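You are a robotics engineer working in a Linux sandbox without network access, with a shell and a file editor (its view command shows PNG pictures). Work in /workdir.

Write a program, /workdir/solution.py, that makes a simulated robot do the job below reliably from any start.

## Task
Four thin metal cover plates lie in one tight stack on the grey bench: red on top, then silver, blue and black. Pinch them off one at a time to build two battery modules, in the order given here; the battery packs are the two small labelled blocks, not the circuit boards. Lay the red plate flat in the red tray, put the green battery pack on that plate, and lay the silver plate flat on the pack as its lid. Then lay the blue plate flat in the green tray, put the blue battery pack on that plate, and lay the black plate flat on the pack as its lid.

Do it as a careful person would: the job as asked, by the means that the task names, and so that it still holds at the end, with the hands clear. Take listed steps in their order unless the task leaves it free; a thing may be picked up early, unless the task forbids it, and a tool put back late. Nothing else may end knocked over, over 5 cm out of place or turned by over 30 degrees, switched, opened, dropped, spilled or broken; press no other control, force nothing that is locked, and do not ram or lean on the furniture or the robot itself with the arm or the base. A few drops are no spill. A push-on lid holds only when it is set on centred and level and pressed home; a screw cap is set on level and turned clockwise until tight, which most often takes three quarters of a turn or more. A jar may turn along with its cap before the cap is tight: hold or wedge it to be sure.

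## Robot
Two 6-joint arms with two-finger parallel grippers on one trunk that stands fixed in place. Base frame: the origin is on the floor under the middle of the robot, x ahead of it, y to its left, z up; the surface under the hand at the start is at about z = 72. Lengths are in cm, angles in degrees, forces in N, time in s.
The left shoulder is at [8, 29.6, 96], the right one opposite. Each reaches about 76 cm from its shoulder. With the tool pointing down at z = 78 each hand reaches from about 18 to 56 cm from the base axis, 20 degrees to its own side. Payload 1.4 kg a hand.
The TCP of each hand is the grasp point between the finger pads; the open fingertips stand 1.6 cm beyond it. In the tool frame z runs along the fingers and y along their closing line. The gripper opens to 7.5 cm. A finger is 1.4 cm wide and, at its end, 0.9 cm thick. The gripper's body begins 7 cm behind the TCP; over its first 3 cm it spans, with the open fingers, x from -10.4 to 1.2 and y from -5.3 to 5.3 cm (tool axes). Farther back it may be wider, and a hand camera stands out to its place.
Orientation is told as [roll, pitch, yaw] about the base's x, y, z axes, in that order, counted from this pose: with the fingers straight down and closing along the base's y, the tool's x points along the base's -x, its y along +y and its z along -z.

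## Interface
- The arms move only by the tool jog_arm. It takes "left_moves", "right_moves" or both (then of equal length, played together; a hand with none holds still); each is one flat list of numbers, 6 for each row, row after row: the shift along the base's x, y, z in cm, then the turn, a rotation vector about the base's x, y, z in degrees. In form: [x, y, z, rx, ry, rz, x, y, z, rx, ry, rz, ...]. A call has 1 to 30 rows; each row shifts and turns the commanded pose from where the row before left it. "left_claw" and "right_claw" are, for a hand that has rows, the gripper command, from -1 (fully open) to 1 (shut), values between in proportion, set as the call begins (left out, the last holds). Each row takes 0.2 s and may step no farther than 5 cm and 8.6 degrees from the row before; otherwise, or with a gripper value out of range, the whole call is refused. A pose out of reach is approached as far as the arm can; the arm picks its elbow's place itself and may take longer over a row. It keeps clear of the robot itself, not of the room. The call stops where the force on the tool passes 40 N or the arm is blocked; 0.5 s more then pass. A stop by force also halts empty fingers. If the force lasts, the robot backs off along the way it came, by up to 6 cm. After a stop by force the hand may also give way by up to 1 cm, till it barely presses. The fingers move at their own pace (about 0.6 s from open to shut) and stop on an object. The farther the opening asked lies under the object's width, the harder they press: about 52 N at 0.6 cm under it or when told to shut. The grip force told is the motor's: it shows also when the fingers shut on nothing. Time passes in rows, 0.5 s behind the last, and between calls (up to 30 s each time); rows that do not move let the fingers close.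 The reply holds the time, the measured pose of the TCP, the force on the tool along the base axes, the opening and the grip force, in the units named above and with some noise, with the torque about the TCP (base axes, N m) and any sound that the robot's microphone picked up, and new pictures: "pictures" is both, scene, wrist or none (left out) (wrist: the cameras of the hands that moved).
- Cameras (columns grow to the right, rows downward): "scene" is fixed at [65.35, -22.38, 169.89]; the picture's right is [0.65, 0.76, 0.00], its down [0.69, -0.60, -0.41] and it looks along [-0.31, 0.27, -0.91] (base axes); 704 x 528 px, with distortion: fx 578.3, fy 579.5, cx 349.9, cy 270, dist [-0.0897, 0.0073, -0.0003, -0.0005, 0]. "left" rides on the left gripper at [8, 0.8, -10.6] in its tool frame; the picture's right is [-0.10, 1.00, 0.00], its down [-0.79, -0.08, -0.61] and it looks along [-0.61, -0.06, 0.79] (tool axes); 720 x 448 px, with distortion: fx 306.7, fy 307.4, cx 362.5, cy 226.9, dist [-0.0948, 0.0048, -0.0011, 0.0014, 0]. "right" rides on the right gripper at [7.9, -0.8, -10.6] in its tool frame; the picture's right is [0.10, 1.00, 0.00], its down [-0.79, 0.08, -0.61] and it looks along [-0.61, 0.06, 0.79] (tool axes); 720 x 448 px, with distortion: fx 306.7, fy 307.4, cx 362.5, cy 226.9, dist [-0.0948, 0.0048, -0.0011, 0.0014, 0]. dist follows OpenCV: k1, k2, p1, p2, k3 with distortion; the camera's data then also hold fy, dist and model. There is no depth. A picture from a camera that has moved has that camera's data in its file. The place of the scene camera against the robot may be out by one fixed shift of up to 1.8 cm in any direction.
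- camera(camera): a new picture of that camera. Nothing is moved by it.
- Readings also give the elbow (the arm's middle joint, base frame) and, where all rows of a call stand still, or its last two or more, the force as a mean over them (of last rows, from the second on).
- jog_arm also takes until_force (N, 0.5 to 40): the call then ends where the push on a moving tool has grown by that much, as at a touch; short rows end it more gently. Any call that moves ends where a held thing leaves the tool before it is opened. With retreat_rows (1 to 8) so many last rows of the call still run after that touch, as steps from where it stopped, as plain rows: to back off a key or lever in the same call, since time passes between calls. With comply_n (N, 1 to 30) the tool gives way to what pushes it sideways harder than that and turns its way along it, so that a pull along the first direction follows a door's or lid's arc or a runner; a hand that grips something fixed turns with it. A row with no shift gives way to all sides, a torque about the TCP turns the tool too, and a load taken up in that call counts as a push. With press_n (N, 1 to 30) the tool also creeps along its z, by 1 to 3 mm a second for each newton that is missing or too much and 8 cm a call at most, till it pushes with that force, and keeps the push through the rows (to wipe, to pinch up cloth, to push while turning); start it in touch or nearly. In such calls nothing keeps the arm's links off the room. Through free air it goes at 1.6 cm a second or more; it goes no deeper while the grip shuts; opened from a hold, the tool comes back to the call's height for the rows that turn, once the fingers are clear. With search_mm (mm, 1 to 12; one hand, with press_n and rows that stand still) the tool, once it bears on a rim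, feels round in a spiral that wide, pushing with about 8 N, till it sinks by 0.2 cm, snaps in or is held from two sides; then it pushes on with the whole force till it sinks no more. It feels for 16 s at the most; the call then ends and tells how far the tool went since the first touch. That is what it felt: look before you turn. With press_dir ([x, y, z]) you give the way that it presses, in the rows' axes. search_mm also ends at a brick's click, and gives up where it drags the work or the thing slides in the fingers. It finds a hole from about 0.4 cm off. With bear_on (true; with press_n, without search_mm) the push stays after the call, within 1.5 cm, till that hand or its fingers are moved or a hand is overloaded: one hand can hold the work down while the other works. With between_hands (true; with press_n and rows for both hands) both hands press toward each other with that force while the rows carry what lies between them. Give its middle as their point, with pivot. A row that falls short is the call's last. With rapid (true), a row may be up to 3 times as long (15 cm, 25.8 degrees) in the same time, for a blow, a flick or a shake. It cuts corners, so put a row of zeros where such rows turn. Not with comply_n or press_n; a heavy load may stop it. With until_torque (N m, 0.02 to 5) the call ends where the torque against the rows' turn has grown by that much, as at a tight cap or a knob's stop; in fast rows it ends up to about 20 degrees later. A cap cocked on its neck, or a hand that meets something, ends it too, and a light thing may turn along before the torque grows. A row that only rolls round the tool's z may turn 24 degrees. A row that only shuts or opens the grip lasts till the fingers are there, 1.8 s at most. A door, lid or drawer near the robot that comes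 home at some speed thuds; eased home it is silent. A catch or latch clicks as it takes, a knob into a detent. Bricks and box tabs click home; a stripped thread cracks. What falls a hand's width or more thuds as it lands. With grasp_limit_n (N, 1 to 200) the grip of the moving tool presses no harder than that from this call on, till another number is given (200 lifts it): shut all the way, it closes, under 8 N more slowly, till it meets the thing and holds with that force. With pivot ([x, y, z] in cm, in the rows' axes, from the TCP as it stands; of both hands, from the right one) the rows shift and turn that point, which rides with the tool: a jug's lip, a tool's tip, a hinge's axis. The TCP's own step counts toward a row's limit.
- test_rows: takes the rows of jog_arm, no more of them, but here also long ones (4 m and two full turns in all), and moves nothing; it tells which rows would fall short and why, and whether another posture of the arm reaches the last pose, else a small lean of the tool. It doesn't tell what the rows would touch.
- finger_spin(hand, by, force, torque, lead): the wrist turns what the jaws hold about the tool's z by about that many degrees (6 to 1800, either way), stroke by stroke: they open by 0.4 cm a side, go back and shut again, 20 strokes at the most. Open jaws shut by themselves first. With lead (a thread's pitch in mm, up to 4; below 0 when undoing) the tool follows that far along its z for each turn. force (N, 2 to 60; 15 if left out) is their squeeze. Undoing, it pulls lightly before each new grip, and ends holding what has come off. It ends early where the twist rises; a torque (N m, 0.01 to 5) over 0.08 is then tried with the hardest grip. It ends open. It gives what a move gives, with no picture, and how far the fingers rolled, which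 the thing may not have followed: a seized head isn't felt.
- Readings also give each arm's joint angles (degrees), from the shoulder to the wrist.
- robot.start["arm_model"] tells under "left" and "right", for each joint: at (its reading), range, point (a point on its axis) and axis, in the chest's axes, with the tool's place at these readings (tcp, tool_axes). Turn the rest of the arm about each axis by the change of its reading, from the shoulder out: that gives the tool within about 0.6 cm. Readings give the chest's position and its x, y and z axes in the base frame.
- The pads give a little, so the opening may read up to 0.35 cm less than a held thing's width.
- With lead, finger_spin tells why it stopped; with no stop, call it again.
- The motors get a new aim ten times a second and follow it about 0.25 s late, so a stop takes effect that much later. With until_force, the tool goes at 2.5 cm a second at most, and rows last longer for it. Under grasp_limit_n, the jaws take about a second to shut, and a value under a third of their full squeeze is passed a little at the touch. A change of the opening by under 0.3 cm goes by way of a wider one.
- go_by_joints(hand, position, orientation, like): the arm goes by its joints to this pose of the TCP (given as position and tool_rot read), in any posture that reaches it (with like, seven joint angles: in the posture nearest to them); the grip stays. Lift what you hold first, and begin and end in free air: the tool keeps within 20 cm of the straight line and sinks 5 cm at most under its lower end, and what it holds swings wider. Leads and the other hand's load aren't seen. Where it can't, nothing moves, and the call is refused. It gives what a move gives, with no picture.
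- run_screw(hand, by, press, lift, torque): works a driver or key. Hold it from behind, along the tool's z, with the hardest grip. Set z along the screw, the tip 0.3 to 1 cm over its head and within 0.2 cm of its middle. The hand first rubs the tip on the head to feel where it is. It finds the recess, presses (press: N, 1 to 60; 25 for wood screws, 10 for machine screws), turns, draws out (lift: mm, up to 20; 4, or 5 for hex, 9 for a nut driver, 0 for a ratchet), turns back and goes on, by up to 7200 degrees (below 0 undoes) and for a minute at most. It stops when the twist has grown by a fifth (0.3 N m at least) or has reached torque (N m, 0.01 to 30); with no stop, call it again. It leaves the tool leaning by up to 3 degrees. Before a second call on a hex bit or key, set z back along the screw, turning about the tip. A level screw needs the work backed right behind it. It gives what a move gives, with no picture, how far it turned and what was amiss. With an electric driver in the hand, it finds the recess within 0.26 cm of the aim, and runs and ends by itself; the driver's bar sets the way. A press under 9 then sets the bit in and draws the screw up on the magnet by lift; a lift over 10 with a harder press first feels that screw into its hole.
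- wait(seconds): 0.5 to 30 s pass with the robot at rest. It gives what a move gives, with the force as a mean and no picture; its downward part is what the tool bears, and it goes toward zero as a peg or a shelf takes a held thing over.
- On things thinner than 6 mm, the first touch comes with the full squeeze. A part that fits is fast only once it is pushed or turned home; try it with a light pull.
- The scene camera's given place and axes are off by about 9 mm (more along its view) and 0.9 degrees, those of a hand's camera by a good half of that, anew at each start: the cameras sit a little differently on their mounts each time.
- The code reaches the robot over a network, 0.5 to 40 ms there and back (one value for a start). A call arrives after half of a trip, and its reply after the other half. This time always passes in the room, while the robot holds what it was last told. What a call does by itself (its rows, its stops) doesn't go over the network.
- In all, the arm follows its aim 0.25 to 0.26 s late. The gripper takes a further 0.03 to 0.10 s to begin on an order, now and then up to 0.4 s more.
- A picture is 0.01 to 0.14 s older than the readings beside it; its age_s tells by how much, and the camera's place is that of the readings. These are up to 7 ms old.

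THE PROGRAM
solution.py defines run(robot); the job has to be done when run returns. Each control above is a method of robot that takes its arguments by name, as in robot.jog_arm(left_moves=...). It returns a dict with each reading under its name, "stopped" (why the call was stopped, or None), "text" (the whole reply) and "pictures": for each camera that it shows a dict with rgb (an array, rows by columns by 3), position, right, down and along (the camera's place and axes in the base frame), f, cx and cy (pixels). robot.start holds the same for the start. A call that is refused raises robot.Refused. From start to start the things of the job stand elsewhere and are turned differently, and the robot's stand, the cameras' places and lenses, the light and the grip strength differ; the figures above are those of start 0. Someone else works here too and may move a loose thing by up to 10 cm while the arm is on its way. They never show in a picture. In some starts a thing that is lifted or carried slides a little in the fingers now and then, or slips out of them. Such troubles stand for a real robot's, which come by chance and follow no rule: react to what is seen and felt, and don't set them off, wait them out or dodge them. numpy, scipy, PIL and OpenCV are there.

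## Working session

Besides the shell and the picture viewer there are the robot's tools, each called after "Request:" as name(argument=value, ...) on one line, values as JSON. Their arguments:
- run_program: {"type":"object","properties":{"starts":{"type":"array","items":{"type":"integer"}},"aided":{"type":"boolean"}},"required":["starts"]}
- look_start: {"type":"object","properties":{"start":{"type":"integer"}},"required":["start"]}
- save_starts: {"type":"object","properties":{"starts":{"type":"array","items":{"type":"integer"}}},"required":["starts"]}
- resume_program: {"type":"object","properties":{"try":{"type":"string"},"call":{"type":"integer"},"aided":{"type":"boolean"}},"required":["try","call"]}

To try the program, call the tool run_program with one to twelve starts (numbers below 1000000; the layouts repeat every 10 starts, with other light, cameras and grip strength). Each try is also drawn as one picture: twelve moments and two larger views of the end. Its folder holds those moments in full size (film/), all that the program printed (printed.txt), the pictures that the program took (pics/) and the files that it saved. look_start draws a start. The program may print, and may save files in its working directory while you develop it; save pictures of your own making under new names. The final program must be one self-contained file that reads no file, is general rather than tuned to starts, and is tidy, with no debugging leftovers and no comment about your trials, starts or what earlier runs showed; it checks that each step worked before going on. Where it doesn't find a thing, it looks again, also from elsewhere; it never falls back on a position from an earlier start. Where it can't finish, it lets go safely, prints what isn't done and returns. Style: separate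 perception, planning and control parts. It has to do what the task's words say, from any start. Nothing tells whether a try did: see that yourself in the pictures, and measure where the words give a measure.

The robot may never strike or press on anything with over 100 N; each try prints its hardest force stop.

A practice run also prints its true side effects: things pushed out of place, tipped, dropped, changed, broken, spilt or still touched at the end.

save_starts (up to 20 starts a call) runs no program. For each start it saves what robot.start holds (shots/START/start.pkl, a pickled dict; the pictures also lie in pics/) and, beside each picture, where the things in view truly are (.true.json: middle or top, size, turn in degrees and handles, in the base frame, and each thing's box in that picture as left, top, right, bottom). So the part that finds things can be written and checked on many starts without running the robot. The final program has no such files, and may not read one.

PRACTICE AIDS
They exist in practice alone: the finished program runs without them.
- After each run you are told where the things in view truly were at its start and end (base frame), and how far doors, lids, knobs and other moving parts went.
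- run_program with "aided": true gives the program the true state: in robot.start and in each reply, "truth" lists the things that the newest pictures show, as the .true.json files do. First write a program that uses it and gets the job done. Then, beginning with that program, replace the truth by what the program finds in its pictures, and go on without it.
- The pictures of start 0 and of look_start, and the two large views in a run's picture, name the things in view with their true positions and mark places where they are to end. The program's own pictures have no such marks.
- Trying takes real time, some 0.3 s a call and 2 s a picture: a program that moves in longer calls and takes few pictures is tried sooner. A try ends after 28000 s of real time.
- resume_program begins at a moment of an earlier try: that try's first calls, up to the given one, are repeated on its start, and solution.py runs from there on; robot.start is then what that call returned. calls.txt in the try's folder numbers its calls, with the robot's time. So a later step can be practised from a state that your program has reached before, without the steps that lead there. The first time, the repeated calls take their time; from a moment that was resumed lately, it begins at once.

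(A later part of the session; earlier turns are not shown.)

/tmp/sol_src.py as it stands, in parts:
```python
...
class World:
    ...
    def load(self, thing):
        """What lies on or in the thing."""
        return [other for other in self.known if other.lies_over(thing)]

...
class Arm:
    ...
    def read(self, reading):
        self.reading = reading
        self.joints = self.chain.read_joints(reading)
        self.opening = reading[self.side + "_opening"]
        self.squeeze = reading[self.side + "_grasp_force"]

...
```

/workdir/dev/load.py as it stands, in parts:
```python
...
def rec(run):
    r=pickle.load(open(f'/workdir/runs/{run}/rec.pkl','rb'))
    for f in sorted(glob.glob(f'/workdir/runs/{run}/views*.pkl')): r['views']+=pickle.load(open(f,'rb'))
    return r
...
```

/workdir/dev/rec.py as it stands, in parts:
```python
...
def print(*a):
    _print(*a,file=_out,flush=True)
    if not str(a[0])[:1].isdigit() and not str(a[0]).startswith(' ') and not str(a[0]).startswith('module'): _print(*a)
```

```bash
cd /workdir; grep -n -A48 'FORCED' runs/017_start11/out.txt | cut -c1-170; python3 - <<'E'
exec(open('/workdir/dev/load.py').read())
r=rec('017_start11')
for i in range(56,100):
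    n,k,o=r['log'][i-1]
    if n=='camera': print(i,'cam'); continue
    s='left' if 'left_moves' in k else 'right'
    print(i,s,len(k.get(s+'_moves',[]))//6,k.get(s+'_claw',''),o[s+'_position'],o[s+'_tool_rot'],o[s+'_contact_force'],o[s+'_opening'])
E
```

```text
30:FORCED DROP of the red plate at n53 [40.78  3.41 76.04]
31-  let go n53 t107 
32- FIND the red plate n54 [31.28 50.28 -6.09 12.91]
33-  look v15 right n57 t112 cpu 0.3
34-    seek the red plate True cpu 1.1 merit 0.85 vis 0.58 at [46.74 -0.39 72.  ] err [ 0.24 -0.1  -0.  ] yaw 1 tilt 0/0
35-  look v16 right n59 t117 cpu 0.2
36-    track the red plate True vis 1.00 sup 1.00 sur 2 err [ 0.31 -0.01 -0.  ] yaw 1 tilt 0/0
37-  module cpu 0.8 [ 0.   0.   0.4  0.  -0.  90. ]
38- TAKE the red plate n59 t117 right shallow cost 3.8 [-3.2  0.   0.1  0.   0.   0. ]
39-  look v17 right n62 t123 cpu 0.4
40-    track the red plate True vis 1.00 sup 0.95 sur 5 err [ 0.31 -0.06 -0.01] yaw 1 tilt 0/0
41-  look v18 right n64 t126 cpu 0.4
42-    track the red plate True vis 1.00 sup 0.97 sur 1 err [ 0.3  -0.08 -0.01] yaw 1 tilt 0/0
43-    give 0.07
44-    give 0.05
45-    give 0.06
46-  look v19 right n84 t150 cpu 0.4
47-    track the red plate True vis 0.85 sup 1.00 sur 0 err [ 0.3   0.01 -0.01] yaw 1 tilt 0/0
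48-the red plate does not feel as it looks
49-  module cpu 0.6 [ 0.   0.   0.4 -0.   0.  90. ]
50- TAKE the red plate n85 t152 right shallow cost 3.8 [-3.2  0.   0.1  0.   0.   0. ]
51-  look v20 right n90 t159 cpu 0.4
52-    track the red plate True vis 1.00 sup 1.00 sur 0 err [ 0.3   0.02 -0.01] yaw 1 tilt 0/0
53-  look v21 right n92 t161 cpu 0.5
54-    track the red plate True vis 1.00 sup 1.00 sur 2 err [ 0.29  0.01 -0.02] yaw 1 tilt 0/0
55-    give 0.06
56-    give 0.04
57-    give 0.02
58-  look v22 right n111 t185 cpu 0.4
59-    track the red plate True vis 0.85 sup 1.00 sur 0 err [ 0.29  0.01 -0.02] yaw 1 tilt 0/0
60-the red plate does not feel as it looks
61-  module cpu 0.8 [ 0.   0.   0.4  0.  -0.  90. ]
62- TAKE the red plate n112 t187 right shallow cost 3.8 [-3.2  0.   0.1  0.   0.   0. ]
63-  look v23 right n117 t194 cpu 0.5
64-    track the red plate True vis 1.00 sup 1.00 sur 1 err [ 0.29  0.02 -0.02] yaw 1 tilt 0/0
65-  look v24 right n119 t196 cpu 0.5
66-    track the red plate True vis 1.00 sup 1.00 sur 1 err [ 0.28  0.01 -0.02] yaw 1 tilt 0/0
67-    give 0.06
68-    give 0.04
69-    give 0.02
70-  look v25 right n138 t220 cpu 0.6
71-    track the red plate True vis 0.83 sup 1.00 sur 0 err [ 0.37  0.01 -0.02] yaw 1 tilt 0/0
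72-the red plate does not feel as it looks
73-  module cpu 0.7 [-0.   0.   0.4 -0.   0.  90. ]
74- TAKE the red plate n139 t222 right shallow cost 3.8 [-3.2  0.   0.1  0.   0.   0. ]
75-  look v26 right n144 t229 cpu 0.7
76-    track the red plate True vis 1.00 sup 1.00 sur 0 err [ 0.36  0.01 -0.02] yaw 1 tilt 0/0
77-  look v27 right n146 t232 cpu 0.6
78-    track the red plate True vis 1.00 sup 1.00 sur 2 err [ 0.35  0.01 -0.03] yaw 1 tilt 0/0
56 right 1 -1.0 [38.21, 1.49, 86.59] [2.1, -0.3, 43.1] [-0.1, 1.2, -1.6] 7.49
57 cam
58 right 17  [44.07, 2.98, 82.88] [-0.9, -2.4, 124.9] [-4.9, -5.3, 0.4] 7.49
59 cam
60 right 9  [46.33, -3.63, 79.42] [0.9, -2.0, 91.3] [-5.4, -3.1, -0.1] 7.49
61 right 1 -0.6533333333333333 [46.4, -3.74, 79.42] [0.9, -2.1, 91.1] [-2.9, -2.1, 0.7] 6.21
62 cam
63 right 8  [46.38, -3.53, 76.24] [0.7, -2.2, 91.2] [5.4, 4.5, 0.4] 6.21
64 cam
65 right 1 -0.17333333333333334 [46.24, -3.74, 75.86] [1.0, -2.0, 91.2] [0.8, 1.4, 1.6] 4.41
66 right 8  [45.87, -3.44, 74.71] [2.6, -2.5, 91.0] [-1.9, -2.2, 4.2] 4.41
67 right 2  [45.86, -3.44, 74.66] [2.8, -2.3, 91.0] [-2.4, -1.8, 5.2] 4.41
68 right 3  [46.0, -3.45, 74.89] [2.5, -2.6, 90.9] [-2.8, -1.9, -0.9] 4.41
69 right 5  [45.65, -3.61, 75.57] [3.2, -2.0, 91.0] [-0.3, -0.7, -3.0] 4.41
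70 right 1 -0.17333333333333334 [45.66, -3.61, 75.58] [3.2, -2.0, 91.0] [-0.5, -0.1, -1.5] 4.41
71 right 9  [47.1, -3.42, 74.96] [-1.8, -2.5, 91.1] [-1.0, -1.1, 1.7] 4.41
72 right 2  [46.74, -3.72, 74.2] [-1.0, -2.0, 91.0] [-8.9, -6.7, 2.2] 4.41
73 right 2  [46.63, -3.8, 73.8] [-0.7, -1.7, 91.0] [-5.3, -3.5, 2.2] 4.41
74 right 2  [46.63, -3.76, 73.76] [-0.6, -1.7, 91.0] [1.3, 0.3, 3.7] 4.41
75 right 3  [46.7, -3.8, 74.17] [-0.7, -1.5, 91.0] [-0.7, 0.9, -2.5] 4.41
76 right 5  [46.43, -3.95, 74.81] [-0.3, -1.3, 91.0] [-1.5, -1.5, -1.7] 4.41
77 right 1 -0.17333333333333334 [46.44, -3.94, 74.82] [-0.3, -1.4, 91.0] [-0.7, -0.7, -1.5] 4.41
78 right 9  [45.63, -3.61, 74.96] [3.2, -2.1, 90.8] [-1.3, -1.1, 1.1] 4.41
79 right 2  [45.58, -3.58, 74.73] [3.3, -2.0, 90.9] [-5.6, -3.7, 2.7] 4.41
80 right 2  [45.63, -3.63, 74.69] [3.4, -1.9, 90.8] [-1.6, -1.4, 3.6] 4.41
81 right 3  [45.73, -3.54, 75.28] [2.9, -2.3, 90.9] [-6.4, -4.2, -0.2] 4.41
82 right 4  [45.89, -3.46, 76.32] [3.1, -2.2, 90.9] [-0.1, -0.3, -0.2] 4.41
83 right 1 -0.6533333333333333 [45.76, -3.58, 76.07] [3.3, -2.1, 90.9] [3.1, 2.3, -1.2] 6.2
84 cam
85 right 1 -0.9733333333333334 [45.7, -3.58, 76.19] [3.5, -2.0, 90.9] [-2.0, -2.0, -0.5] 7.4
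86 right 3  [45.8, -3.49, 76.49] [3.0, -2.2, 90.9] [8.4, 6.3, -1.6] 7.4
87 right 7  [45.69, -3.61, 78.84] [3.6, -1.9, 90.9] [1.6, 0.7, -2.1] 7.4
88 right 4  [46.34, -3.63, 79.27] [1.1, -2.1, 90.9] [3.4, 1.5, -0.4] 7.4
89 right 1 -0.6533333333333333 [46.32, -3.62, 79.29] [1.0, -2.0, 91.0] [0.7, -0.1, -1.2] 6.21
90 cam
91 right 7  [46.36, -3.55, 76.45] [1.0, -2.1, 91.0] [-2.1, -1.2, 1.9] 6.21
92 cam
93 right 1 -0.17333333333333334 [46.44, -3.52, 76.31] [0.8, -2.3, 90.9] [0.4, -0.3, 1.8] 4.4
94 right 8  [45.77, -3.47, 74.69] [3.0, -2.3, 90.9] [-5.8, -4.6, 4.3] 4.4
95 right 2  [45.79, -3.52, 74.65] [3.2, -2.3, 90.8] [-3.1, -3.1, 6.1] 4.4
96 right 3  [46.19, -3.27, 74.92] [2.0, -3.1, 90.8] [5.0, 4.8, -1.4] 4.4
97 right 5  [45.81, -3.49, 75.69] [3.0, -2.2, 90.9] [5.7, 3.3, -1.6] 4.4
98 right 1 -0.17333333333333334 [45.81, -3.5, 75.69] [3.1, -2.2, 90.9] [5.4, 3.6, -1.1] 4.4
99 right 9  [47.08, -3.41, 74.92] [-1.7, -2.4, 91.1] [-3.0, -1.9, 1.3] 4.4
```

```bash
cd /workdir; grep -v '^  look\|give\|module cpu' runs/017_start5/out.txt | sed -n '14,150p' | cut -c1-150 | sed 's/    track /  tr /; s/the //g'
```

```text
  let go n58 t106 [-0.06 -0.21 -0.14 -0.11  0.15  0.01]
  tr red plate True vis 1.00 sup 1.00 sur 3 err [-0.01 -0.58 -0.01] yaw 0 tilt 0/0
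  RESULT red plate [ -0.04  -0.18  -0.     0.03  -0.   179.44]
 TAKE green pack n63 t112 left deep cost 0.0 [  0.     0.     0.65   0.     0.   180.  ]
  tr green pack True vis 1.00 sup 1.00 sur 2 err [-0.23 -0.57 -0.  ] yaw 0 tilt 0/0
  tr green pack True vis 1.00 sup 0.96 sur 1 err [-0.24 -0.55 -0.  ] yaw 0 tilt 0/0
  clasp True n71 t128 [ 0.06  0.07 -0.17  0.12  0.04  0.04] 3.72 32.2
FORCED DROP of green pack at n75 [39.08  2.7  76.86]
  let go n75 t135 [2.73 0.17 4.43 0.05 0.25 0.27]
 FIND green pack n76 [29.58 48.58 -6.8  12.2 ]
    seek green pack True cpu 1.4 merit 0.99 vis 1.00 at [41.79  5.47 72.53] err [-0.28 -0.73  0.13] yaw 1 tilt 2/0
  tr green pack True vis 1.00 sup 0.96 sur 6 err [-0.14 -0.63  0.12] yaw 0 tilt 2/0
 TAKE green pack n83 t159 right deep cost 7.0 [  0.     0.     1.44   0.    32.8  176.99]
  tr green pack True vis 0.97 sup 0.95 sur 3 err [-0.23 -0.58  0.12] yaw 0 tilt 2/0
  tr green pack True vis 1.00 sup 0.93 sur 1 err [-0.26 -0.57  0.13] yaw 1 tilt 2/0
  clasp False n91 t176 [-0.06 -0.1  -0.09  0.11  0.35 -0.03] 3.3 0.1
fingers did not close well on green pack
 TAKE green pack n92 t177 right deep cost 7.0 [  0.     0.     1.44   0.    32.8  176.99]
  tr green pack True vis 1.00 sup 0.82 sur 20 err [-0.25 -1.04  0.12] yaw 1 tilt 2/0
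  tr green pack True vis 1.00 sup 0.74 sur 11 err [-0.24 -1.    0.12] yaw 1 tilt 2/0
  clasp False n101 t188 [-0.05 -0.13 -0.1  -0.03  0.21 -0.04] 3.31 0.1
fingers did not close well on green pack
DRAG green pack n102 t189 [ 41.82   5.7   72.53   2.99   0.7  174.54]
  dragplan cpu 1.6 ('left', array([   0.17,   -0.6 ,    2.2 ,   -2.99,   -0.7 , -174.54]), array([-0.42, -2.47,  0.03]))
  tr green pack False vis 0.77 sup 0.22 sur 0 err [-0.25 -1.01  0.13] yaw 1 tilt 2/0
    seek green pack True cpu 1.8 merit 0.87 vis 0.79 at [41.78  6.14 72.41] err [-0.28 -0.56  0.01] yaw -0 tilt 3/0
  tr green pack True vis 0.73 sup 0.99 sur 5 err [-0.24 -0.49  0.01] yaw -0 tilt 3/0
 FIND green pack n117 [37.38 45.38 -0.25  7.75]
    seek green pack True cpu 1.7 merit 1.00 vis 1.00 at [41.57  4.21 72.55] err [-0.09 -0.59  0.15] yaw 0 tilt 2/0
  tr green pack True vis 0.98 sup 0.98 sur 2 err [-0.1  -0.55  0.15] yaw -0 tilt 2/0
 TAKE green pack n122 t228 left deep cost 0.0 [  0.     0.     0.65   0.     0.   180.  ]
  tr green pack True vis 1.00 sup 0.99 sur 3 err [-0.15 -0.48  0.15] yaw -0 tilt 2/0
  tr green tray True vis 0.50 sup 0.77 sur 0 err [-0.07 -0.58  0.06] yaw -0 tilt 0/0
  tr green pack True vis 1.00 sup 0.99 sur 2 err [-0.18 -0.46  0.15] yaw -0 tilt 2/0
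  clasp True n129 t239 [-0.43  0.14 -0.72  0.29  0.78 -0.16] 3.7 31.5
  tr green tray True vis 0.60 sup 0.78 sur 6 err [-0.06 -0.58  0.06] yaw -0 tilt 0/0
  tr red plate False  err [ 0.64  1.02 -0.  ] yaw 14 tilt 0/0
    seek red plate True cpu 1.7 merit 0.90 vis 0.73 at [35.54  0.71 72.4 ] err [-0.16 -0.59 -0.  ] yaw -1 tilt 0/0
red plate has been disturbed
  let go n137 t253 [-0.19 -0.08  0.14  0.06  0.42 -0.03]
  tr green pack True vis 1.00 sup 0.89 sur 1 err [-0.15 -0.58 -0.1 ] yaw -0 tilt 0/3
  RESULT green pack [ 0.12  0.04 -0.15 -0.2   2.28 -0.24]
ASIDE green pack False
  spare cpu 0.4 [42. 15. 72.  0.  0.  0.]
 TAKE green pack n144 t264 left deep cost 0.0 [  0.     0.     0.65   0.     0.   180.  ]
  tr green pack True vis 1.00 sup 0.94 sur 1 err [-0.17 -0.59 -0.09] yaw -0 tilt 0/3
  tr green tray True vis 0.48 sup 0.75 sur 0 err [-0.1  -0.61  0.06] yaw -0 tilt 0/0
  tr green pack True vis 1.00 sup 0.90 sur 1 err [-0.16 -0.58 -0.09] yaw -0 tilt 0/3
  clasp True n151 t277 [-0.1  -0.01 -0.13 -0.13  0.25  0.07] 3.76 31.5
FORCED DROP of green pack at n155 [41.95  9.78 76.47]
  let go n155 t283 [ 0.05 -5.22  3.96  0.3   0.71 -3.13]
 FIND green pack n156 [32.45 51.45  0.28 19.28]
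    seek green pack True cpu 1.6 merit 1.00 vis 1.00 at [41.35  5.62 72.4 ] err [-0.14 -0.6   0.  ] yaw 0 tilt 0/0
  tr green pack True vis 1.00 sup 0.99 sur 4 err [-0.02 -0.51 -0.  ] yaw 0 tilt 0/0
ASIDE green pack False
  spare cpu 2.4 [42. 15. 72.  0.  0.  0.]
 TAKE green pack n163 t297 left deep cost 7.2 [  -0.11    0.      1.49  -12.25  -32.46 -175.14]
  tr green pack True vis 1.00 sup 0.88 sur 3 err [-0.09 -0.54 -0.  ] yaw 0 tilt 0/0
  tr green pack True vis 1.00 sup 0.87 sur 1 err [-0.12 -0.55 -0.  ] yaw 0 tilt 0/0
  clasp True n170 t311 [-0.09  0.03 -0.11  0.36  0.51 -0.1 ] 3.93 52.0
  let go n177 t323 [ 0.07 -0.03  1.23  0.21  0.37  0.02]
  tr green pack True vis 1.00 sup 0.99 sur 1 err [-0.03 -0.63 -0.  ] yaw -0 tilt 0/0
  RESULT green pack [ -0.13   0.07  -0.     0.06   0.   178.67]
 TAKE red plate n182 t328 left shallow cost 0.6 [  0.    0.    0.1   0.    0.  180. ]
  tr red plate True vis 1.00 sup 0.99 sur 2 err [-0.16 -0.6  -0.01] yaw -1 tilt 0/0
  tr red plate True vis 1.00 sup 0.97 sur 3 err [-0.14 -0.58 -0.01] yaw -1 tilt 0/0
  tr red plate True vis 0.88 sup 0.97 sur 0 err [-0.14 -0.48 -0.01] yaw -1 tilt 0/0
red plate does not feel as it looks
 TAKE red plate n200 t354 left shallow cost 0.6 [  0.    0.    0.1   0.    0.  180. ]
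  tr red plate True vis 1.00 sup 0.99 sur 1 err [-0.13 -0.48 -0.01] yaw -1 tilt 0/0
  tr red plate True vis 1.00 sup 0.98 sur 1 err [-0.13 -0.48 -0.01] yaw -1 tilt 0/0
  tr red tray False vis 0.47 sup 0.08 sur 0 err [ 0.03 -0.06  0.08] yaw -0 tilt 0/0
    seek red tray True cpu 0.6 merit 0.79 vis 0.46 at [36.06  1.93 72.  ] err [-0.04 -0.57  0.06] yaw -0 tilt 0/0
  tr red plate True vis 0.92 sup 1.00 sur 0 err [-0.09 -0.6  -0.04] yaw 0 tilt 0/0
red plate does not feel as it looks
 TAKE red plate n221 t383 left shallow cost 0.6 [  0.    0.    0.1   0.    0.  180. ]
  tr red plate True vis 1.00 sup 1.00 sur 0 err [-0.1  -0.61 -0.04] yaw 0 tilt 0/0
  tr red plate True vis 1.00 sup 0.99 sur 1 err [-0.1  -0.62 -0.05] yaw 0 tilt 0/0
  tr red plate True vis 0.87 sup 0.99 sur 4 err [-0.1  -0.44 -0.05] yaw 0 tilt 0/0
  felt -0.19 deeper 0.00 [ 0.   -0.   -0.19  0.31  0.    0.  ]
  pinch True n246 t420 [ 0.02  0.04 -0.08  0.03 -0.08  0.06] 4.93 15.0
FORCED DROP of red plate at n250 [38.58  1.85 76.35]
  let go n250 t425 [ -2.9  -13.15   4.19  -0.04   8.14   0.67]
 FIND red plate n251 [29.08 48.08 -7.65 11.35]
    seek red plate True cpu 1.2 merit 1.00 vis 1.00 at [37.68  1.23 72.4 ] err [-0.05 -0.6  -0.  ] yaw 0 tilt 0/0
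  tr red plate True vis 0.86 sup 1.00 sur 1 err [-0.09 -0.6  -0.  ] yaw -0 tilt 0/0
 TAKE green pack n258 t450 left deep cost 0.0 [  0.     0.     0.65   0.     0.   180.  ]
  tr green pack True vis 1.00 sup 0.98 sur 1 err [-0.06 -0.62 -0.01] yaw -0 tilt 0/0
  tr green pack True vis 1.00 sup 0.96 sur 2 err [-0.06 -0.61 -0.01] yaw -0 tilt 0/0
  clasp True n265 t462 [-0.03 -0.06 -0.2   0.01  0.33 -0.15] 3.73 31.6
  tr red plate True vis 0.54 sup 1.00 sur 0 err [-0.11 -0.63 -0.01] yaw -0 tilt 0/0
  let go n273 t475 [-0.11  0.05 -0.04  0.15  0.52 -0.04]
  tr green pack True vis 1.00 sup 0.91 sur 0 err [-0.19 -0.59 -0.  ] yaw 0 tilt 0/0
  RESULT green pack [ 0.09 -0.13  0.   -0.02 -0.05  0.25]
 TAKE silver plate n278 t481 right shallow cost 0.6 [  0.    0.    0.1   0.    0.  180. ]
  tr silver plate True vis 1.00 sup 0.94 sur 3 err [-0.14 -0.32  0.  ] yaw -0 tilt 0/0
  tr silver plate True vis 1.00 sup 1.00 sur 8 err [-0.14 -0.39  0.  ] yaw -0 tilt 0/0
  tr silver plate True vis 0.84 sup 0.97 sur 4 err [-0.13 -0.41  0.  ] yaw -0 tilt 0/0
  felt -0.38 deeper 0.00 [ 0.   -0.   -0.38 -0.22 -0.   -0.  ]
  pinch True n309 t533 [-0.05  0.08 -0.04  0.21  0.05  0.23] 4.92 15.4
   STOP 311 stopped in row 9 (right hand): held thing left tool; commanded pose is now measured one
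right arm stopped: stopped in row 9 (right hand): held thing left tool; commanded pose is now measured one
  let go n311 t536 [  8.92 -27.92   2.75  -0.11   0.07 -84.8 ]
 FIND silver plate n312 [ 34.47  53.47 -36.92 -17.92]
    seek silver plate False cpu 3.4 merit 0.62 vis 1.00 at [ 43.93 -27.76  72.4 ] 
    seek silver plate True cpu 1.5 merit 0.91 vis 1.00 at [ 43.91 -27.42  72.4 ] err [-0.19 -0.42  0.  ] yaw -0 tilt 0/0
  tr silver plate False vis 1.00 sup 0.40 sur 2 err [-0.19 -0.41 -0.  ] yaw -0 tilt 0/0
    seek silver plate False cpu 4.1 merit 0.61 vis 1.00 at [ 44.06 -27.79  72.4 ] 
  tr silver plate True vis 0.96 sup 0.87 sur 5 err [-0.13 -0.54 -0.  ] yaw 0 tilt 0/0
 TAKE silver plate n322 t561 right shallow cost 0.6 [  0.    0.    0.1   0.    0.  180. ]
  tr silver plate True vis 1.00 sup 0.95 sur 3 err [-0.12 -0.57  0.  ] yaw -0 tilt 0/0
  tr silver plate True vis 1.00 sup 0.98 sur 5 err [-0.12 -0.55 -0.  ] yaw -0 tilt 0/0
  tr silver plate True vis 0.87 sup 0.99 sur 3 err [-0.12 -0.54 -0.  ] yaw -0 tilt 0/0
  felt -0.33 deeper 0.00 [ 0.    0.   -0.33  0.46  0.    0.  ]
  pinch True n349 t608 [ 0.04  0.01 -0.03  0.08 -0.08 -0.14] 4.91 16.3
   STOP 353 stopped in row 11 (right hand): held thing left tool; commanded pose is now measured one
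right arm stopped: stopped in row 11 (right hand): held thing left tool; commanded pose is now measured one
  let go n353 t614 [ 14.47 -12.38   2.84   0.13   0.16 -43.17]
 FIND silver plate n354 [ 41.37  60.37 -21.93  -2.93]
    seek silver plate False cpu 2.2 merit 0.44 vis 0.95 at [48.55 -3.55 74.54] 
    seek silver plate False cpu 2.9 merit 0.29 vis 1.00 at [48.84 -3.25 74.54] 
    seek silver plate False cpu 2.6 merit 0.45 vis 1.00 at [48.66 -3.77 74.54] 
    seek silver plate False cpu 2.8 merit 0.40 vis 1.00 at [48.48 -3.33 74.54] 
    seek silver plate False cpu 1.8 merit 0.33 vis 1.00 at [ 53.67 -16.75  73.62] 
    seek silver plate False cpu 1.5 merit 0.19 vis 1.00 at [ 55.58 -17.08  73.13] 
    seek silver plate False cpu 1.7 merit 0.16 vis 1.00 at [ 54.27 -19.17  72.  ] 
    seek silver plate False cpu 2.0 merit 0.33 vis 1.00 at [ 53.47 -16.18  73.64] 
    seek silver plate True cpu 5.8 merit 0.87 vis 0.78 at [ 48.56 -24.67  72.27] err [-0.14 -0.57  0.07] yaw -0 tilt 4/5
  tr silver plate True vis 1.00 sup 0.84 sur 1 err [-0.08 -0.54  0.06] yaw -1 tilt 7/5
 TAKE silver plate n382 t688 right shallow cost 1.4 [  0.     0.    -0.05   0.     5.4  179.92]
  tr silver plate True vis 0.78 sup 0.93 sur 0 err [-0.07 -0.55  0.07] yaw -1 tilt 7/5
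  tr silver plate True vis 0.76 sup 0.95 sur 1 err [-0.06 -0.55  0.01] yaw -1 tilt 7/5
  tr silver plate True vis 0.64 sup 0.97 sur 1 err [-0.07 -0.56  0.03] yaw -1 tilt 7/5
  felt -0.29 deeper 0.00 [ 0.   -0.02 -0.29  2.44 -0.   -0.  ]
right hand does not settle
DRAG silver plate n422 t767 [ 48.62 -24.66  72.23   5.2    5.9  104.14]
  dragplan cpu 1.8 ('right', array([ -0.6 ,  -1.2 ,   0.2 ,  -6.63,  -2.23, -44.23]), array([ 1.9 , -1.61, -0.09]))
```

```bash
cd /workdir; grep -v '^  look\|give\|module cpu' runs/017_start5/out.txt | sed -n '151,330p' | cut -c1-150 | sed 's/    track /  tr /; s/the //g' | awk '!/tr .* True vis .* sup (0\.9|1\.0)/ || /tilt [1-9]|\/[1-9]/' | cut -c1-130
```

```text
  tr silver plate True vis 0.92 sup 0.67 sur 2 err [-0.09 -0.56  0.13] yaw -1 tilt 7/3
  tr green tray True vis 0.72 sup 0.78 sur 1 err [-0.05 -0.63  0.07] yaw -0 tilt 0/0
  tr silver plate True vis 0.80 sup 0.69 sur 1 err [-0.09 -0.57  0.11] yaw -1 tilt 7/3
 FIND silver plate n437 [ 46.5   54.5  -30.28 -22.28]
    seek silver plate True cpu 1.4 merit 1.00 vis 1.00 at [ 49.91 -25.86  72.  ] err [ 0.02 -0.68  0.  ] yaw 0 tilt 0/0
 TAKE silver plate n442 t805 right shallow cost 1.3 [ -0.8   0.    0.1   0.    0.  180. ]
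  tr silver plate True vis 1.00 sup 0.84 sur 3 err [-0.02 -0.68 -0.01] yaw -0 tilt 0/0
  felt -0.24 deeper 0.00 [ 0.   -0.   -0.24  0.32  0.    0.  ]
  pinch False n481 t883 [-0.05 -0.03  0.05 -0.14  0.08  0.04] 4.7 0.1
fingers did not close well on silver plate
 TAKE silver plate n482 t884 right shallow cost 1.3 [ -0.8   0.    0.1   0.    0.  180. ]
  tr silver plate False vis 1.00 sup 0.57 sur 5 err [-0.03 -0.76 -0.01] yaw 5 tilt 0/0
    seek silver plate True cpu 2.0 merit 0.89 vis 1.00 at [ 49.84 -25.64  72.  ] err [-0.09 -0.49  0.  ] yaw -0 tilt 0/0
  felt -0.26 deeper 0.00 [ 0.   -0.   -0.26  0.66 -0.    0.  ]
right hand does not settle
 TAKE silver plate n524 t964 right shallow cost 2.2 [ -1.6   0.    0.1   0.    0.  180. ]
  tr silver plate True vis 1.00 sup 0.81 sur 5 err [-0.19 -0.62  0.  ] yaw 1 tilt 0/0
  tr silver plate True vis 1.00 sup 0.84 sur 4 err [-0.18 -0.64  0.  ] yaw 1 tilt 0/0
  felt -0.27 deeper 0.00 [ 0.   -0.   -0.27 -0.06 -0.   -0.  ]
right hand does not settle
 TAKE silver plate n565 t1042 right shallow cost 2.2 [ -1.6   0.    0.1   0.    0.  180. ]
  felt -0.25 deeper 0.00 [ 0.    0.   -0.25  0.2  -0.   -0.  ]
  pinch True n589 t1074 [-0.02  0.07 -0.01  0.31 -0.1   0.06] 4.92 15.6
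FORCED DROP of silver plate at n593 [ 52.5  -19.03  76.32]
  let go n593 t1080 [ 16.67 -18.81   3.27   0.69  -1.66 -57.1 ]
 FIND silver plate n594 [ 43.    62.   -28.53  -9.53]
  tr green tray True vis 0.94 sup 0.71 sur 1 err [-0.05 -0.62  0.07] yaw -0 tilt 0/0
    seek silver plate True cpu 1.6 merit 0.85 vis 1.00 at [ 51.22 -23.11  73.86] err [-0.18 -0.65  0.36] yaw -0 tilt 19/19
  tr silver plate True vis 1.00 sup 0.80 sur 1 err [-0.1  -0.63  0.15] yaw -0 tilt 18/19
DRAG silver plate n599 t1092 [ 51.3  -23.1   73.66  10.76 -18.56 113.56]
  dragplan cpu 1.5 ('right', array([ -1.79,   1.2 ,   0.2 ,  -5.16,  19.13, -83.9 ]), array([-1.21, -2.22, -0.99]))
  tr green tray True vis 0.47 sup 0.78 sur 2 err [-0.06 -0.62  0.07] yaw -0 tilt 0/0
  tr silver plate True vis 0.79 sup 0.92 sur 2 err [-0.13 -0.62  0.03] yaw -0 tilt 18/19
  tr green tray True vis 0.41 sup 0.75 sur 1 err [-0.06 -0.62  0.07] yaw -0 tilt 0/0
  tr silver plate True vis 0.73 sup 0.98 sur 1 err [-0.13 -0.63 -0.02] yaw -0 tilt 18/19
 FIND silver plate n611 [ 46.06  54.06 -29.31 -21.31]
    seek silver plate True cpu 1.4 merit 0.88 vis 0.97 at [ 50.79 -24.95  72.  ] err [-0.1  -0.78  0.  ] yaw 0 tilt 0/0
  tr silver plate True vis 0.97 sup 0.84 sur 2 err [-0.08 -0.76  0.  ] yaw 0 tilt 0/0
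 TAKE silver plate n616 t1130 right shallow cost 0.6 [  0.    0.    0.1   0.    0.  180. ]
  felt -0.16 deeper 0.00 [ 0.    0.   -0.16  0.53 -0.    0.  ]
  pinch True n641 t1173 [-0.03  0.01 -0.02  0.09 -0.16 -0.09] 4.92 15.5
  tr green pack True vis 0.46 sup 0.81 sur 0 err [-0.16 -0.52 -0.  ] yaw 0 tilt 0/0
  let go n650 t1188 [ 0.34  0.08 -0.11  0.51 -0.55 -0.44]
  RESULT silver plate [-0.34 -0.05  0.   -0.    0.07 -0.65]
 TAKE blue plate n655 t1193 right shallow cost 0.6 [0.  0.  0.1 0.  0.  0. ]
  tr blue plate False vis 1.00 sup 0.08 sur 2 err [ 0.07 -0.71  0.2 ] yaw -6 tilt 0/0
    seek blue plate True cpu 2.1 merit 0.89 vis 0.94 at [ 40.88 -28.32  72.2 ] err [-0.02 -0.85 -0.  ] yaw -0 tilt 0/4
blue plate has moved
 TAKE blue plate n658 t1202 right shallow cost 0.6 [0.  0.  0.1 0.  0.  0. ]
  tr green tray True vis 0.34 sup 0.74 sur 1 err [-0.05 -0.61  0.07] yaw -0 tilt 0/0
  tr blue plate True vis 1.00 sup 0.80 sur 1 err [-0.03 -0.85 -0.01] yaw -0 tilt 0/4
  tr green tray True vis 0.32 sup 0.70 sur 0 err [-0.05 -0.61  0.07] yaw -0 tilt 0/0
  tr blue plate True vis 1.00 sup 0.82 sur 1 err [-0.04 -0.85 -0.01] yaw -0 tilt 0/4
  tr blue plate True vis 0.88 sup 0.74 sur 2 err [-0.06 -0.75 -0.01] yaw -0 tilt 0/4
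  felt -0.27 deeper 0.00 [ 0.    0.   -0.27 -2.07  0.    0.  ]
  pinch True n687 t1255 [ 0.03 -0.1   0.06  0.25  0.06 -0.08] 4.75 0.1
fingers did not close well on blue plate
 TAKE blue plate n688 t1256 right shallow cost 0.6 [0.  0.  0.1 0.  0.  0. ]
  tr green tray True vis 0.33 sup 0.69 sur 0 err [-0.06 -0.61  0.08] yaw -0 tilt 0/0
  tr blue plate False vis 1.00 sup 0.29 sur 0 err [ 0.45 -0.66  0.09] yaw -0 tilt 0/3
    seek blue plate True cpu 1.6 merit 0.95 vis 1.00 at [ 40.27 -28.41  72.2 ] err [-0.13 -0.74  0.1 ] yaw -0 tilt 0/3
  tr green tray True vis 0.34 sup 0.76 sur 0 err [-0.06 -0.61  0.08] yaw -0 tilt 0/0
  tr blue plate True vis 1.00 sup 0.78 sur 1 err [-0.12 -0.75  0.1 ] yaw -1 tilt 0/3
  tr green tray False vis 0.29 sup 0.50 sur 0 err [-0.06 -0.61  0.08] yaw -0 tilt 0/0
    seek green tray False cpu 0.1  
  tr blue plate True vis 0.86 sup 0.79 sur 3 err [-0.04 -0.71  0.09] yaw -0 tilt 0/3
  felt -0.24 deeper 0.02 [-0.   -0.   -0.24 -2.35 -0.    0.  ]
  pinch False n714 t1300 [ 0.08 -0.06  0.08  0.07  0.18  0.07] 4.7 0.1
fingers did not close well on blue plate
 TAKE blue plate n715 t1301 right shallow cost 0.6 [0.  0.  0.1 0.  0.  0. ]
  tr green tray True vis 0.36 sup 0.74 sur 0 err [-0.06 -0.61  0.08] yaw -0 tilt 0/0
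  tr blue plate False vis 1.00 sup 0.34 sur 2 err [ 0.47 -0.61  0.09] yaw 2 tilt 0/3
    seek blue plate True cpu 2.0 merit 0.98 vis 1.00 at [ 39.64 -28.57  72.2 ] err [-0.15 -0.8   0.1 ] yaw -1 tilt 0/3
  tr green tray True vis 0.34 sup 0.75 sur 0 err [-0.06 -0.61  0.08] yaw -0 tilt 0/0
  tr blue plate True vis 1.00 sup 0.78 sur 1 err [-0.14 -0.83  0.09] yaw -1 tilt 0/3
  tr blue plate True vis 0.87 sup 0.77 sur 2 err [-0.05 -0.79  0.09] yaw -1 tilt 0/3
  felt -0.26 deeper 0.04 [ 0.    0.   -0.26 -1.59  0.   -0.  ]
  pinch True n739 t1342 [ 0.13 -0.04 -0.03  0.1  -0.09 -0.01] 4.93 12.7
black plate did not stay behind
  let go n746 t1351 [ 0.17 -0.08  0.05  0.9  -0.19 -0.51]
  tr green tray True vis 0.34 sup 0.69 sur 1 err [-0.06 -0.61  0.08] yaw -0 tilt 0/0
  tr blue plate True vis 1.00 sup 0.89 sur 2 err [-0.14 -0.69  0.1 ] yaw -0 tilt 0/3
  RESULT blue plate [ 0.19 -0.13  0.    0.05  0.07 -1.65]
 TAKE blue plate n751 t1356 right shallow cost 0.6 [0.  0.  0.1 0.  0.  0. ]
  tr green tray True vis 0.33 sup 0.69 sur 1 err [-0.07 -0.62  0.09] yaw -0 tilt 0/0
  tr blue plate True vis 1.00 sup 0.90 sur 1 err [-0.13 -0.7   0.09] yaw -0 tilt 0/3
  tr green tray True vis 0.29 sup 0.72 sur 0 err [-0.07 -0.62  0.09] yaw -0 tilt 0/0
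  tr blue plate True vis 1.00 sup 0.83 sur 1 err [-0.12 -0.72  0.09] yaw -0 tilt 0/3
  tr blue plate True vis 0.89 sup 0.79 sur 1 err [-0.12 -0.73  0.09] yaw -0 tilt 0/3
  felt -0.27 deeper 0.02 [ 0.   -0.   -0.27 -2.59 -0.   -0.  ]
  pinch True n776 t1400 [ 0.16 -0.12 -0.05  0.07  0.06 -0.1 ] 4.91 15.9
black plate did not stay behind
  let go n783 t1409 [ 0.27 -0.19  0.11  0.9  -0.11 -0.61]
  tr green tray False vis 0.27 sup 0.51 sur 1 err [-0.07 -0.61  0.09] yaw -0 tilt 0/0
    seek green tray False cpu 0.1  
  tr blue plate True vis 1.00 sup 0.96 sur 2 err [-0.19 -0.63  0.1 ] yaw -0 tilt 0/3
  RESULT blue plate [ 0.39 -0.25  0.01  0.06  0.04 -1.08]
 TAKE blue plate n788 t1415 right shallow cost 0.6 [0.  0.  0.1 0.  0.  0. ]
  tr green tray True vis 0.30 sup 0.66 sur 0 err [-0.08 -0.63  0.09] yaw -0 tilt 0/0
  tr blue plate True vis 1.00 sup 0.97 sur 1 err [-0.18 -0.66  0.09] yaw -0 tilt 0/3
  tr blue plate True vis 1.00 sup 0.86 sur 2 err [-0.18 -0.7   0.09] yaw -0 tilt 0/3
  tr blue plate True vis 0.88 sup 0.83 sur 1 err [-0.09 -0.69  0.09] yaw -0 tilt 0/3
  felt -0.26 deeper 0.00 [ 0.    0.   -0.26 -2.58 -0.   -0.  ]
  pinch True n814 t1459 [ 0.01 -0.08 -0.04  0.21  0.08 -0.12] 4.92 15.1
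black plate did not stay behind
  let go n821 t1469 [ 0.16 -0.12  0.11  0.82 -0.14 -0.54]
  tr blue plate True vis 1.00 sup 0.88 sur 1 err [-0.14 -0.73  0.1 ] yaw -0 tilt 0/2
  RESULT blue plate [ 0.25 -0.16  0.01  0.06  0.04 -0.93]
 TAKE blue plate n826 t1474 right shallow cost 0.6 [0.  0.  0.1 0.  0.  0. ]
  tr green tray True vis 0.28 sup 0.65 sur 1 err [-0.09 -0.63  0.09] yaw -0 tilt 0/0
  tr blue plate True vis 1.00 sup 0.94 sur 1 err [-0.13 -0.74  0.1 ] yaw -0 tilt 0/2
  tr blue plate True vis 1.00 sup 0.82 sur 1 err [-0.13 -0.73  0.09] yaw -0 tilt 0/2
  tr blue plate True vis 0.87 sup 0.85 sur 1 err [-0.12 -0.64  0.09] yaw -0 tilt 0/2
  felt -0.26 deeper -0.02 [ 0.    0.   -0.26 -2.4   0.    0.  ]
  pinch False n848 t1509 [ 0.05 -0.06 -0.06  0.12  0.08 -0.06] 4.94 15.6
fingers did not close well on blue plate
 TAKE blue plate n849 t1510 right shallow cost 0.6 [0.  0.  0.1 0.  0.  0. ]
  tr blue plate True vis 1.00 sup 1.00 sur 4 err [-0.22 -0.66  0.09] yaw 1 tilt 0/2
  tr blue plate True vis 1.00 sup 0.91 sur 2 err [-0.21 -0.68  0.09] yaw 1 tilt 0/2
  tr blue plate True vis 0.87 sup 0.90 sur 2 err [-0.11 -0.69  0.09] yaw 1 tilt 0/2
  felt -0.25 deeper -0.02 [ 0.    0.   -0.25 -2.06  0.    0.  ]
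  pinch True n876 t1554 [-0.06 -0.1   0.07 -0.23  0.18 -0.15] 4.69 0.2
fingers did not close well on blue plate
 TAKE blue plate n877 t1555 right shallow cost 0.6 [0.  0.  0.1 0.  0.  0. ]
  tr blue plate False  err [-1.11 -0.59  0.09] yaw -0 tilt 0/3
    seek blue plate True cpu 1.9 merit 0.98 vis 1.00 at [ 41.12 -28.1   72.2 ] err [-0.18 -0.82  0.1 ] yaw -0 tilt 0/3
  tr blue plate True vis 1.00 sup 0.82 sur 1 err [-0.15 -0.84  0.1 ] yaw -0 tilt 0/3
  tr blue plate True vis 0.87 sup 0.86 sur 1 err [-0.15 -0.83  0.1 ] yaw -0 tilt 0/3
  felt -0.23 deeper 0.00 [ 0.    0.   -0.23 -2.67  0.    0.  ]
  pinch True n902 t1596 [-0.06 -0.21  0.   -0.37  0.25 -0.01] 4.7 0.0
fingers did not close well on blue plate
 TAKE blue plate n903 t1597 right shallow cost 0.6 [0.  0.  0.1 0.  0.  0. ]
  tr blue plate False vis 1.00 sup 0.26 sur 2 err [-1.75 -0.73 -0.  ] yaw -0 tilt 0/0
    seek blue plate True cpu 1.7 merit 0.89 vis 0.95 at [ 42.7  -28.23  72.25] err [-0.2  -0.84  0.08] yaw -1 tilt 5/0
blue plate has moved
DRAG blue plate n908 t1606 [ 42.7  -28.24  72.28  -3.09  -4.25  91.05]
  dragplan cpu 2.4 ('right', array([  0.7 ,   1.2 ,   0.2 ,   3.09,   4.25, -91.05]), array([-0.74,  1.3 ,  0.01]))
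  tr blue plate True vis 0.86 sup 0.93 sur 4 err [-0.18 -0.73 -0.  ] yaw -1 tilt 3/0
  tr blue plate True vis 0.77 sup 0.93 sur 1 err [-0.18 -0.71  0.02] yaw -0 tilt 3/0
 FIND blue plate n921 [ 37.99  45.99 -30.8  -22.8 ]
    seek blue plate True cpu 1.3 merit 0.94 vis 1.00 at [ 42.32 -27.01  72.19] err [-0.18 -0.81 -0.  ] yaw -0 tilt 2/0
  tr blue plate True vis 1.00 sup 0.97 sur 0 err [-0.16 -0.79 -0.  ] yaw -0 tilt 2/0
 TAKE blue plate n926 t1643 right shallow cost 0.6 [0.  0.  0.1 0.  0.  0. ]
  tr blue plate True vis 1.00 sup 0.98 sur 2 err [-0.18 -0.75 -0.  ] yaw -0 tilt 2/0
  tr blue plate True vis 1.00 sup 0.92 sur 0 err [-0.18 -0.75 -0.  ] yaw -0 tilt 2/0
  tr blue plate True vis 0.86 sup 0.85 sur 0 err [-0.18 -0.76  0.  ] yaw -0 tilt 2/0
  felt -0.25 deeper 0.02 [ 0.   -0.   -0.25 -2.7   0.    0.  ]
right hand does not settle
 TAKE blue plate n965 t1725 right shallow cost 0.6 [0.  0.  0.1 0.  0.  0. ]
  tr blue plate False  err [-4.78 -0.06  0.2 ] yaw -3 tilt 2/0
    seek blue plate True cpu 2.1 merit 0.81 vis 0.96 at [ 50.15 -27.02  72.  ] err [-0.25 -0.91 -0.1 ] yaw 0 tilt 0/3
blue plate has moved
 TAKE blue plate n970 t1733 right shallow cost 0.6 [0.  0.  0.1 0.  0.  0. ]
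  tr blue plate True vis 1.00 sup 0.98 sur 2 err [-0.19 -0.93 -0.1 ] yaw 0 tilt 0/3
  tr blue plate True vis 1.00 sup 0.89 sur 1 err [-0.18 -0.91 -0.1 ] yaw 0 tilt 0/3
  tr blue plate True vis 0.86 sup 0.93 sur 2 err [-0.18 -0.8  -0.09] yaw 0 tilt 0/3
  felt -0.16 deeper 0.02 [ 0.    0.   -0.16  2.13  0.    0.  ]
  pinch False n1003 t1798 [ 0.02 -0.15  0.09 -0.1  -0.06 -0.07] 4.92 15.7
fingers did not close well on blue plate
 TAKE blue plate n1004 t1799 right shallow cost 0.6 [0.  0.  0.1 0.  0.  0. ]
  tr blue plate True vis 1.00 sup 1.00 sur 5 err [-0.24 -0.88 -0.09] yaw -0 tilt 0/3
  tr blue plate True vis 1.00 sup 0.95 sur 3 err [-0.23 -0.86 -0.09] yaw -0 tilt 0/3
  tr blue plate True vis 0.87 sup 0.92 sur 2 err [-0.21 -0.76 -0.09] yaw -0 tilt 0/3
  felt -0.16 deeper 0.02 [ 0.   -0.   -0.16  2.1   0.    0.  ]
  pinch True n1027 t1834 [ 0.07 -0.15  0.05 -0.06 -0.1  -0.12] 4.89 15.3
  let go n1036 t1848 [-0.01 -0.   -0.16  0.97  0.2  -0.56]
  tr blue plate True vis 1.00 sup 0.89 sur 1 err [-0.13 -0.79  0.  ] yaw 0 tilt 0/0
```

```bash
cd /workdir; cat > dev/t7.py <<'E'
exec(open('/workdir/dev/load.py').read())
r=rec(sys.argv[1])
for a in sys.argv[2:]:
    a,b=map(int,a.split('-'))
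    for i in range(a,b+1):
        n,k,o=r['log'][i-1]
        if n=='camera': print(i,'cam'); continue
        s='left' if 'left_moves' in k else 'right'
        m=np.reshape(k.get(s+'_moves',[]),(-1,6))
        print(i,s[0],len(m),'cmd',m.sum(0)[:3],k.get(s+'_claw','') and '%.2f'%k[s+'_claw'],o[s+'_position'],o[s+'_tool_rot'],o[s+'_contact_force'],o[s+'_opening'])
    print()
E
python3 dev/t7.py 017_start10 107-112 125-130 144-150
```

```text
107 l 6 cmd [ 0.   -0.06 -2.34]  [40.74, -3.88, 74.18] [-3.7, 0.7, 28.7] [1.1, 0.5, 2.2] 0.67
108 l 2 cmd [-0.21  0.17 -0.55]  [40.69, -3.88, 74.13] [-3.5, 0.8, 28.7] [-5.4, 3.6, 3.2] 0.67
109 l 19 cmd [-4.71  1.49  0.59]  [36.83, -2.87, 74.24] [-5.0, 0.5, 29.2] [4.8, -3.2, 1.9] 0.67
110 l 3 cmd [ 0.35 -0.31  0.91]  [36.3, -2.53, 74.27] [-4.3, 0.9, 29.2] [3.7, -3.0, -1.7] 0.67
111 l 10 cmd [ 1.16 -0.36  5.24]  [36.81, -2.65, 78.93] [-4.4, 0.8, 29.4] [0.8, -0.7, -2.0] 0.67
112 l 24 cmd [-7.37 52.28 12.31]  [30.09, 49.28, 91.85] [0.3, -3.1, 29.3] [3.9, 0.8, 0.1] 0.67

125 l 6 cmd [ 0.06 -0.09 -2.32]  [42.26, -2.81, 75.16] [-4.2, 0.5, 29.0] [2.3, -2.1, 5.5] 0.67
126 l 2 cmd [-0.21  0.16 -0.54]  [42.25, -2.81, 75.11] [-4.2, 0.5, 29.0] [1.0, 1.4, 6.6] 0.67
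127 l 8 cmd [1.62 0.66 0.76]  [43.21, -2.43, 75.17] [-3.3, 1.4, 29.2] [-6.3, 2.7, 2.9] 0.67
128 l 3 cmd [ 0.75 -0.52  2.06]  [43.56, -2.5, 75.37] [-4.2, 0.9, 29.1] [5.6, -4.4, 0.1] 0.67
129 l 10 cmd [-0.76 -0.22  4.89]  [43.09, -2.32, 79.98] [-3.0, 1.6, 29.3] [2.1, -1.4, -2.3] 0.67
130 l 24 cmd [-13.58  51.89  11.39]  [30.11, 49.23, 92.03] [0.4, -3.0, 29.1] [6.0, 3.7, 0.9] 0.67

144 l 6 cmd [-0.06  0.   -2.41]  [42.24, -2.77, 74.29] [-4.0, 0.6, 29.1] [1.0, -0.9, 1.8] 0.67
145 l 2 cmd [-0.21  0.16 -0.54]  [42.22, -2.71, 74.11] [-4.0, 0.7, 29.1] [-1.2, 0.8, 3.6] 0.67
146 l 2 cmd [-0.22  0.16 -0.54]  [42.18, -2.73, 74.07] [-3.6, 0.9, 29.1] [-4.8, 3.2, 4.4] 0.67
147 l 8 cmd [1.86 0.54 0.33]  [43.01, -2.3, 74.04] [-2.7, 2.1, 29.4] [-8.5, 4.5, 3.4] 0.67
148 l 3 cmd [ 0.81 -0.57  2.14]  [43.28, -2.18, 74.27] [-3.1, 1.8, 29.3] [-7.9, 4.7, -0.6] 0.67
149 l 10 cmd [-0.94 -0.18  4.72]  [43.14, -2.22, 78.95] [-2.7, 2.2, 29.7] [5.4, -3.4, -2.6] 0.67
150 l 25 cmd [-13.35  51.81  12.53]  [30.07, 49.27, 92.1] [0.5, -3.3, 29.3] [3.6, 2.2, 0.2] 0.67
```

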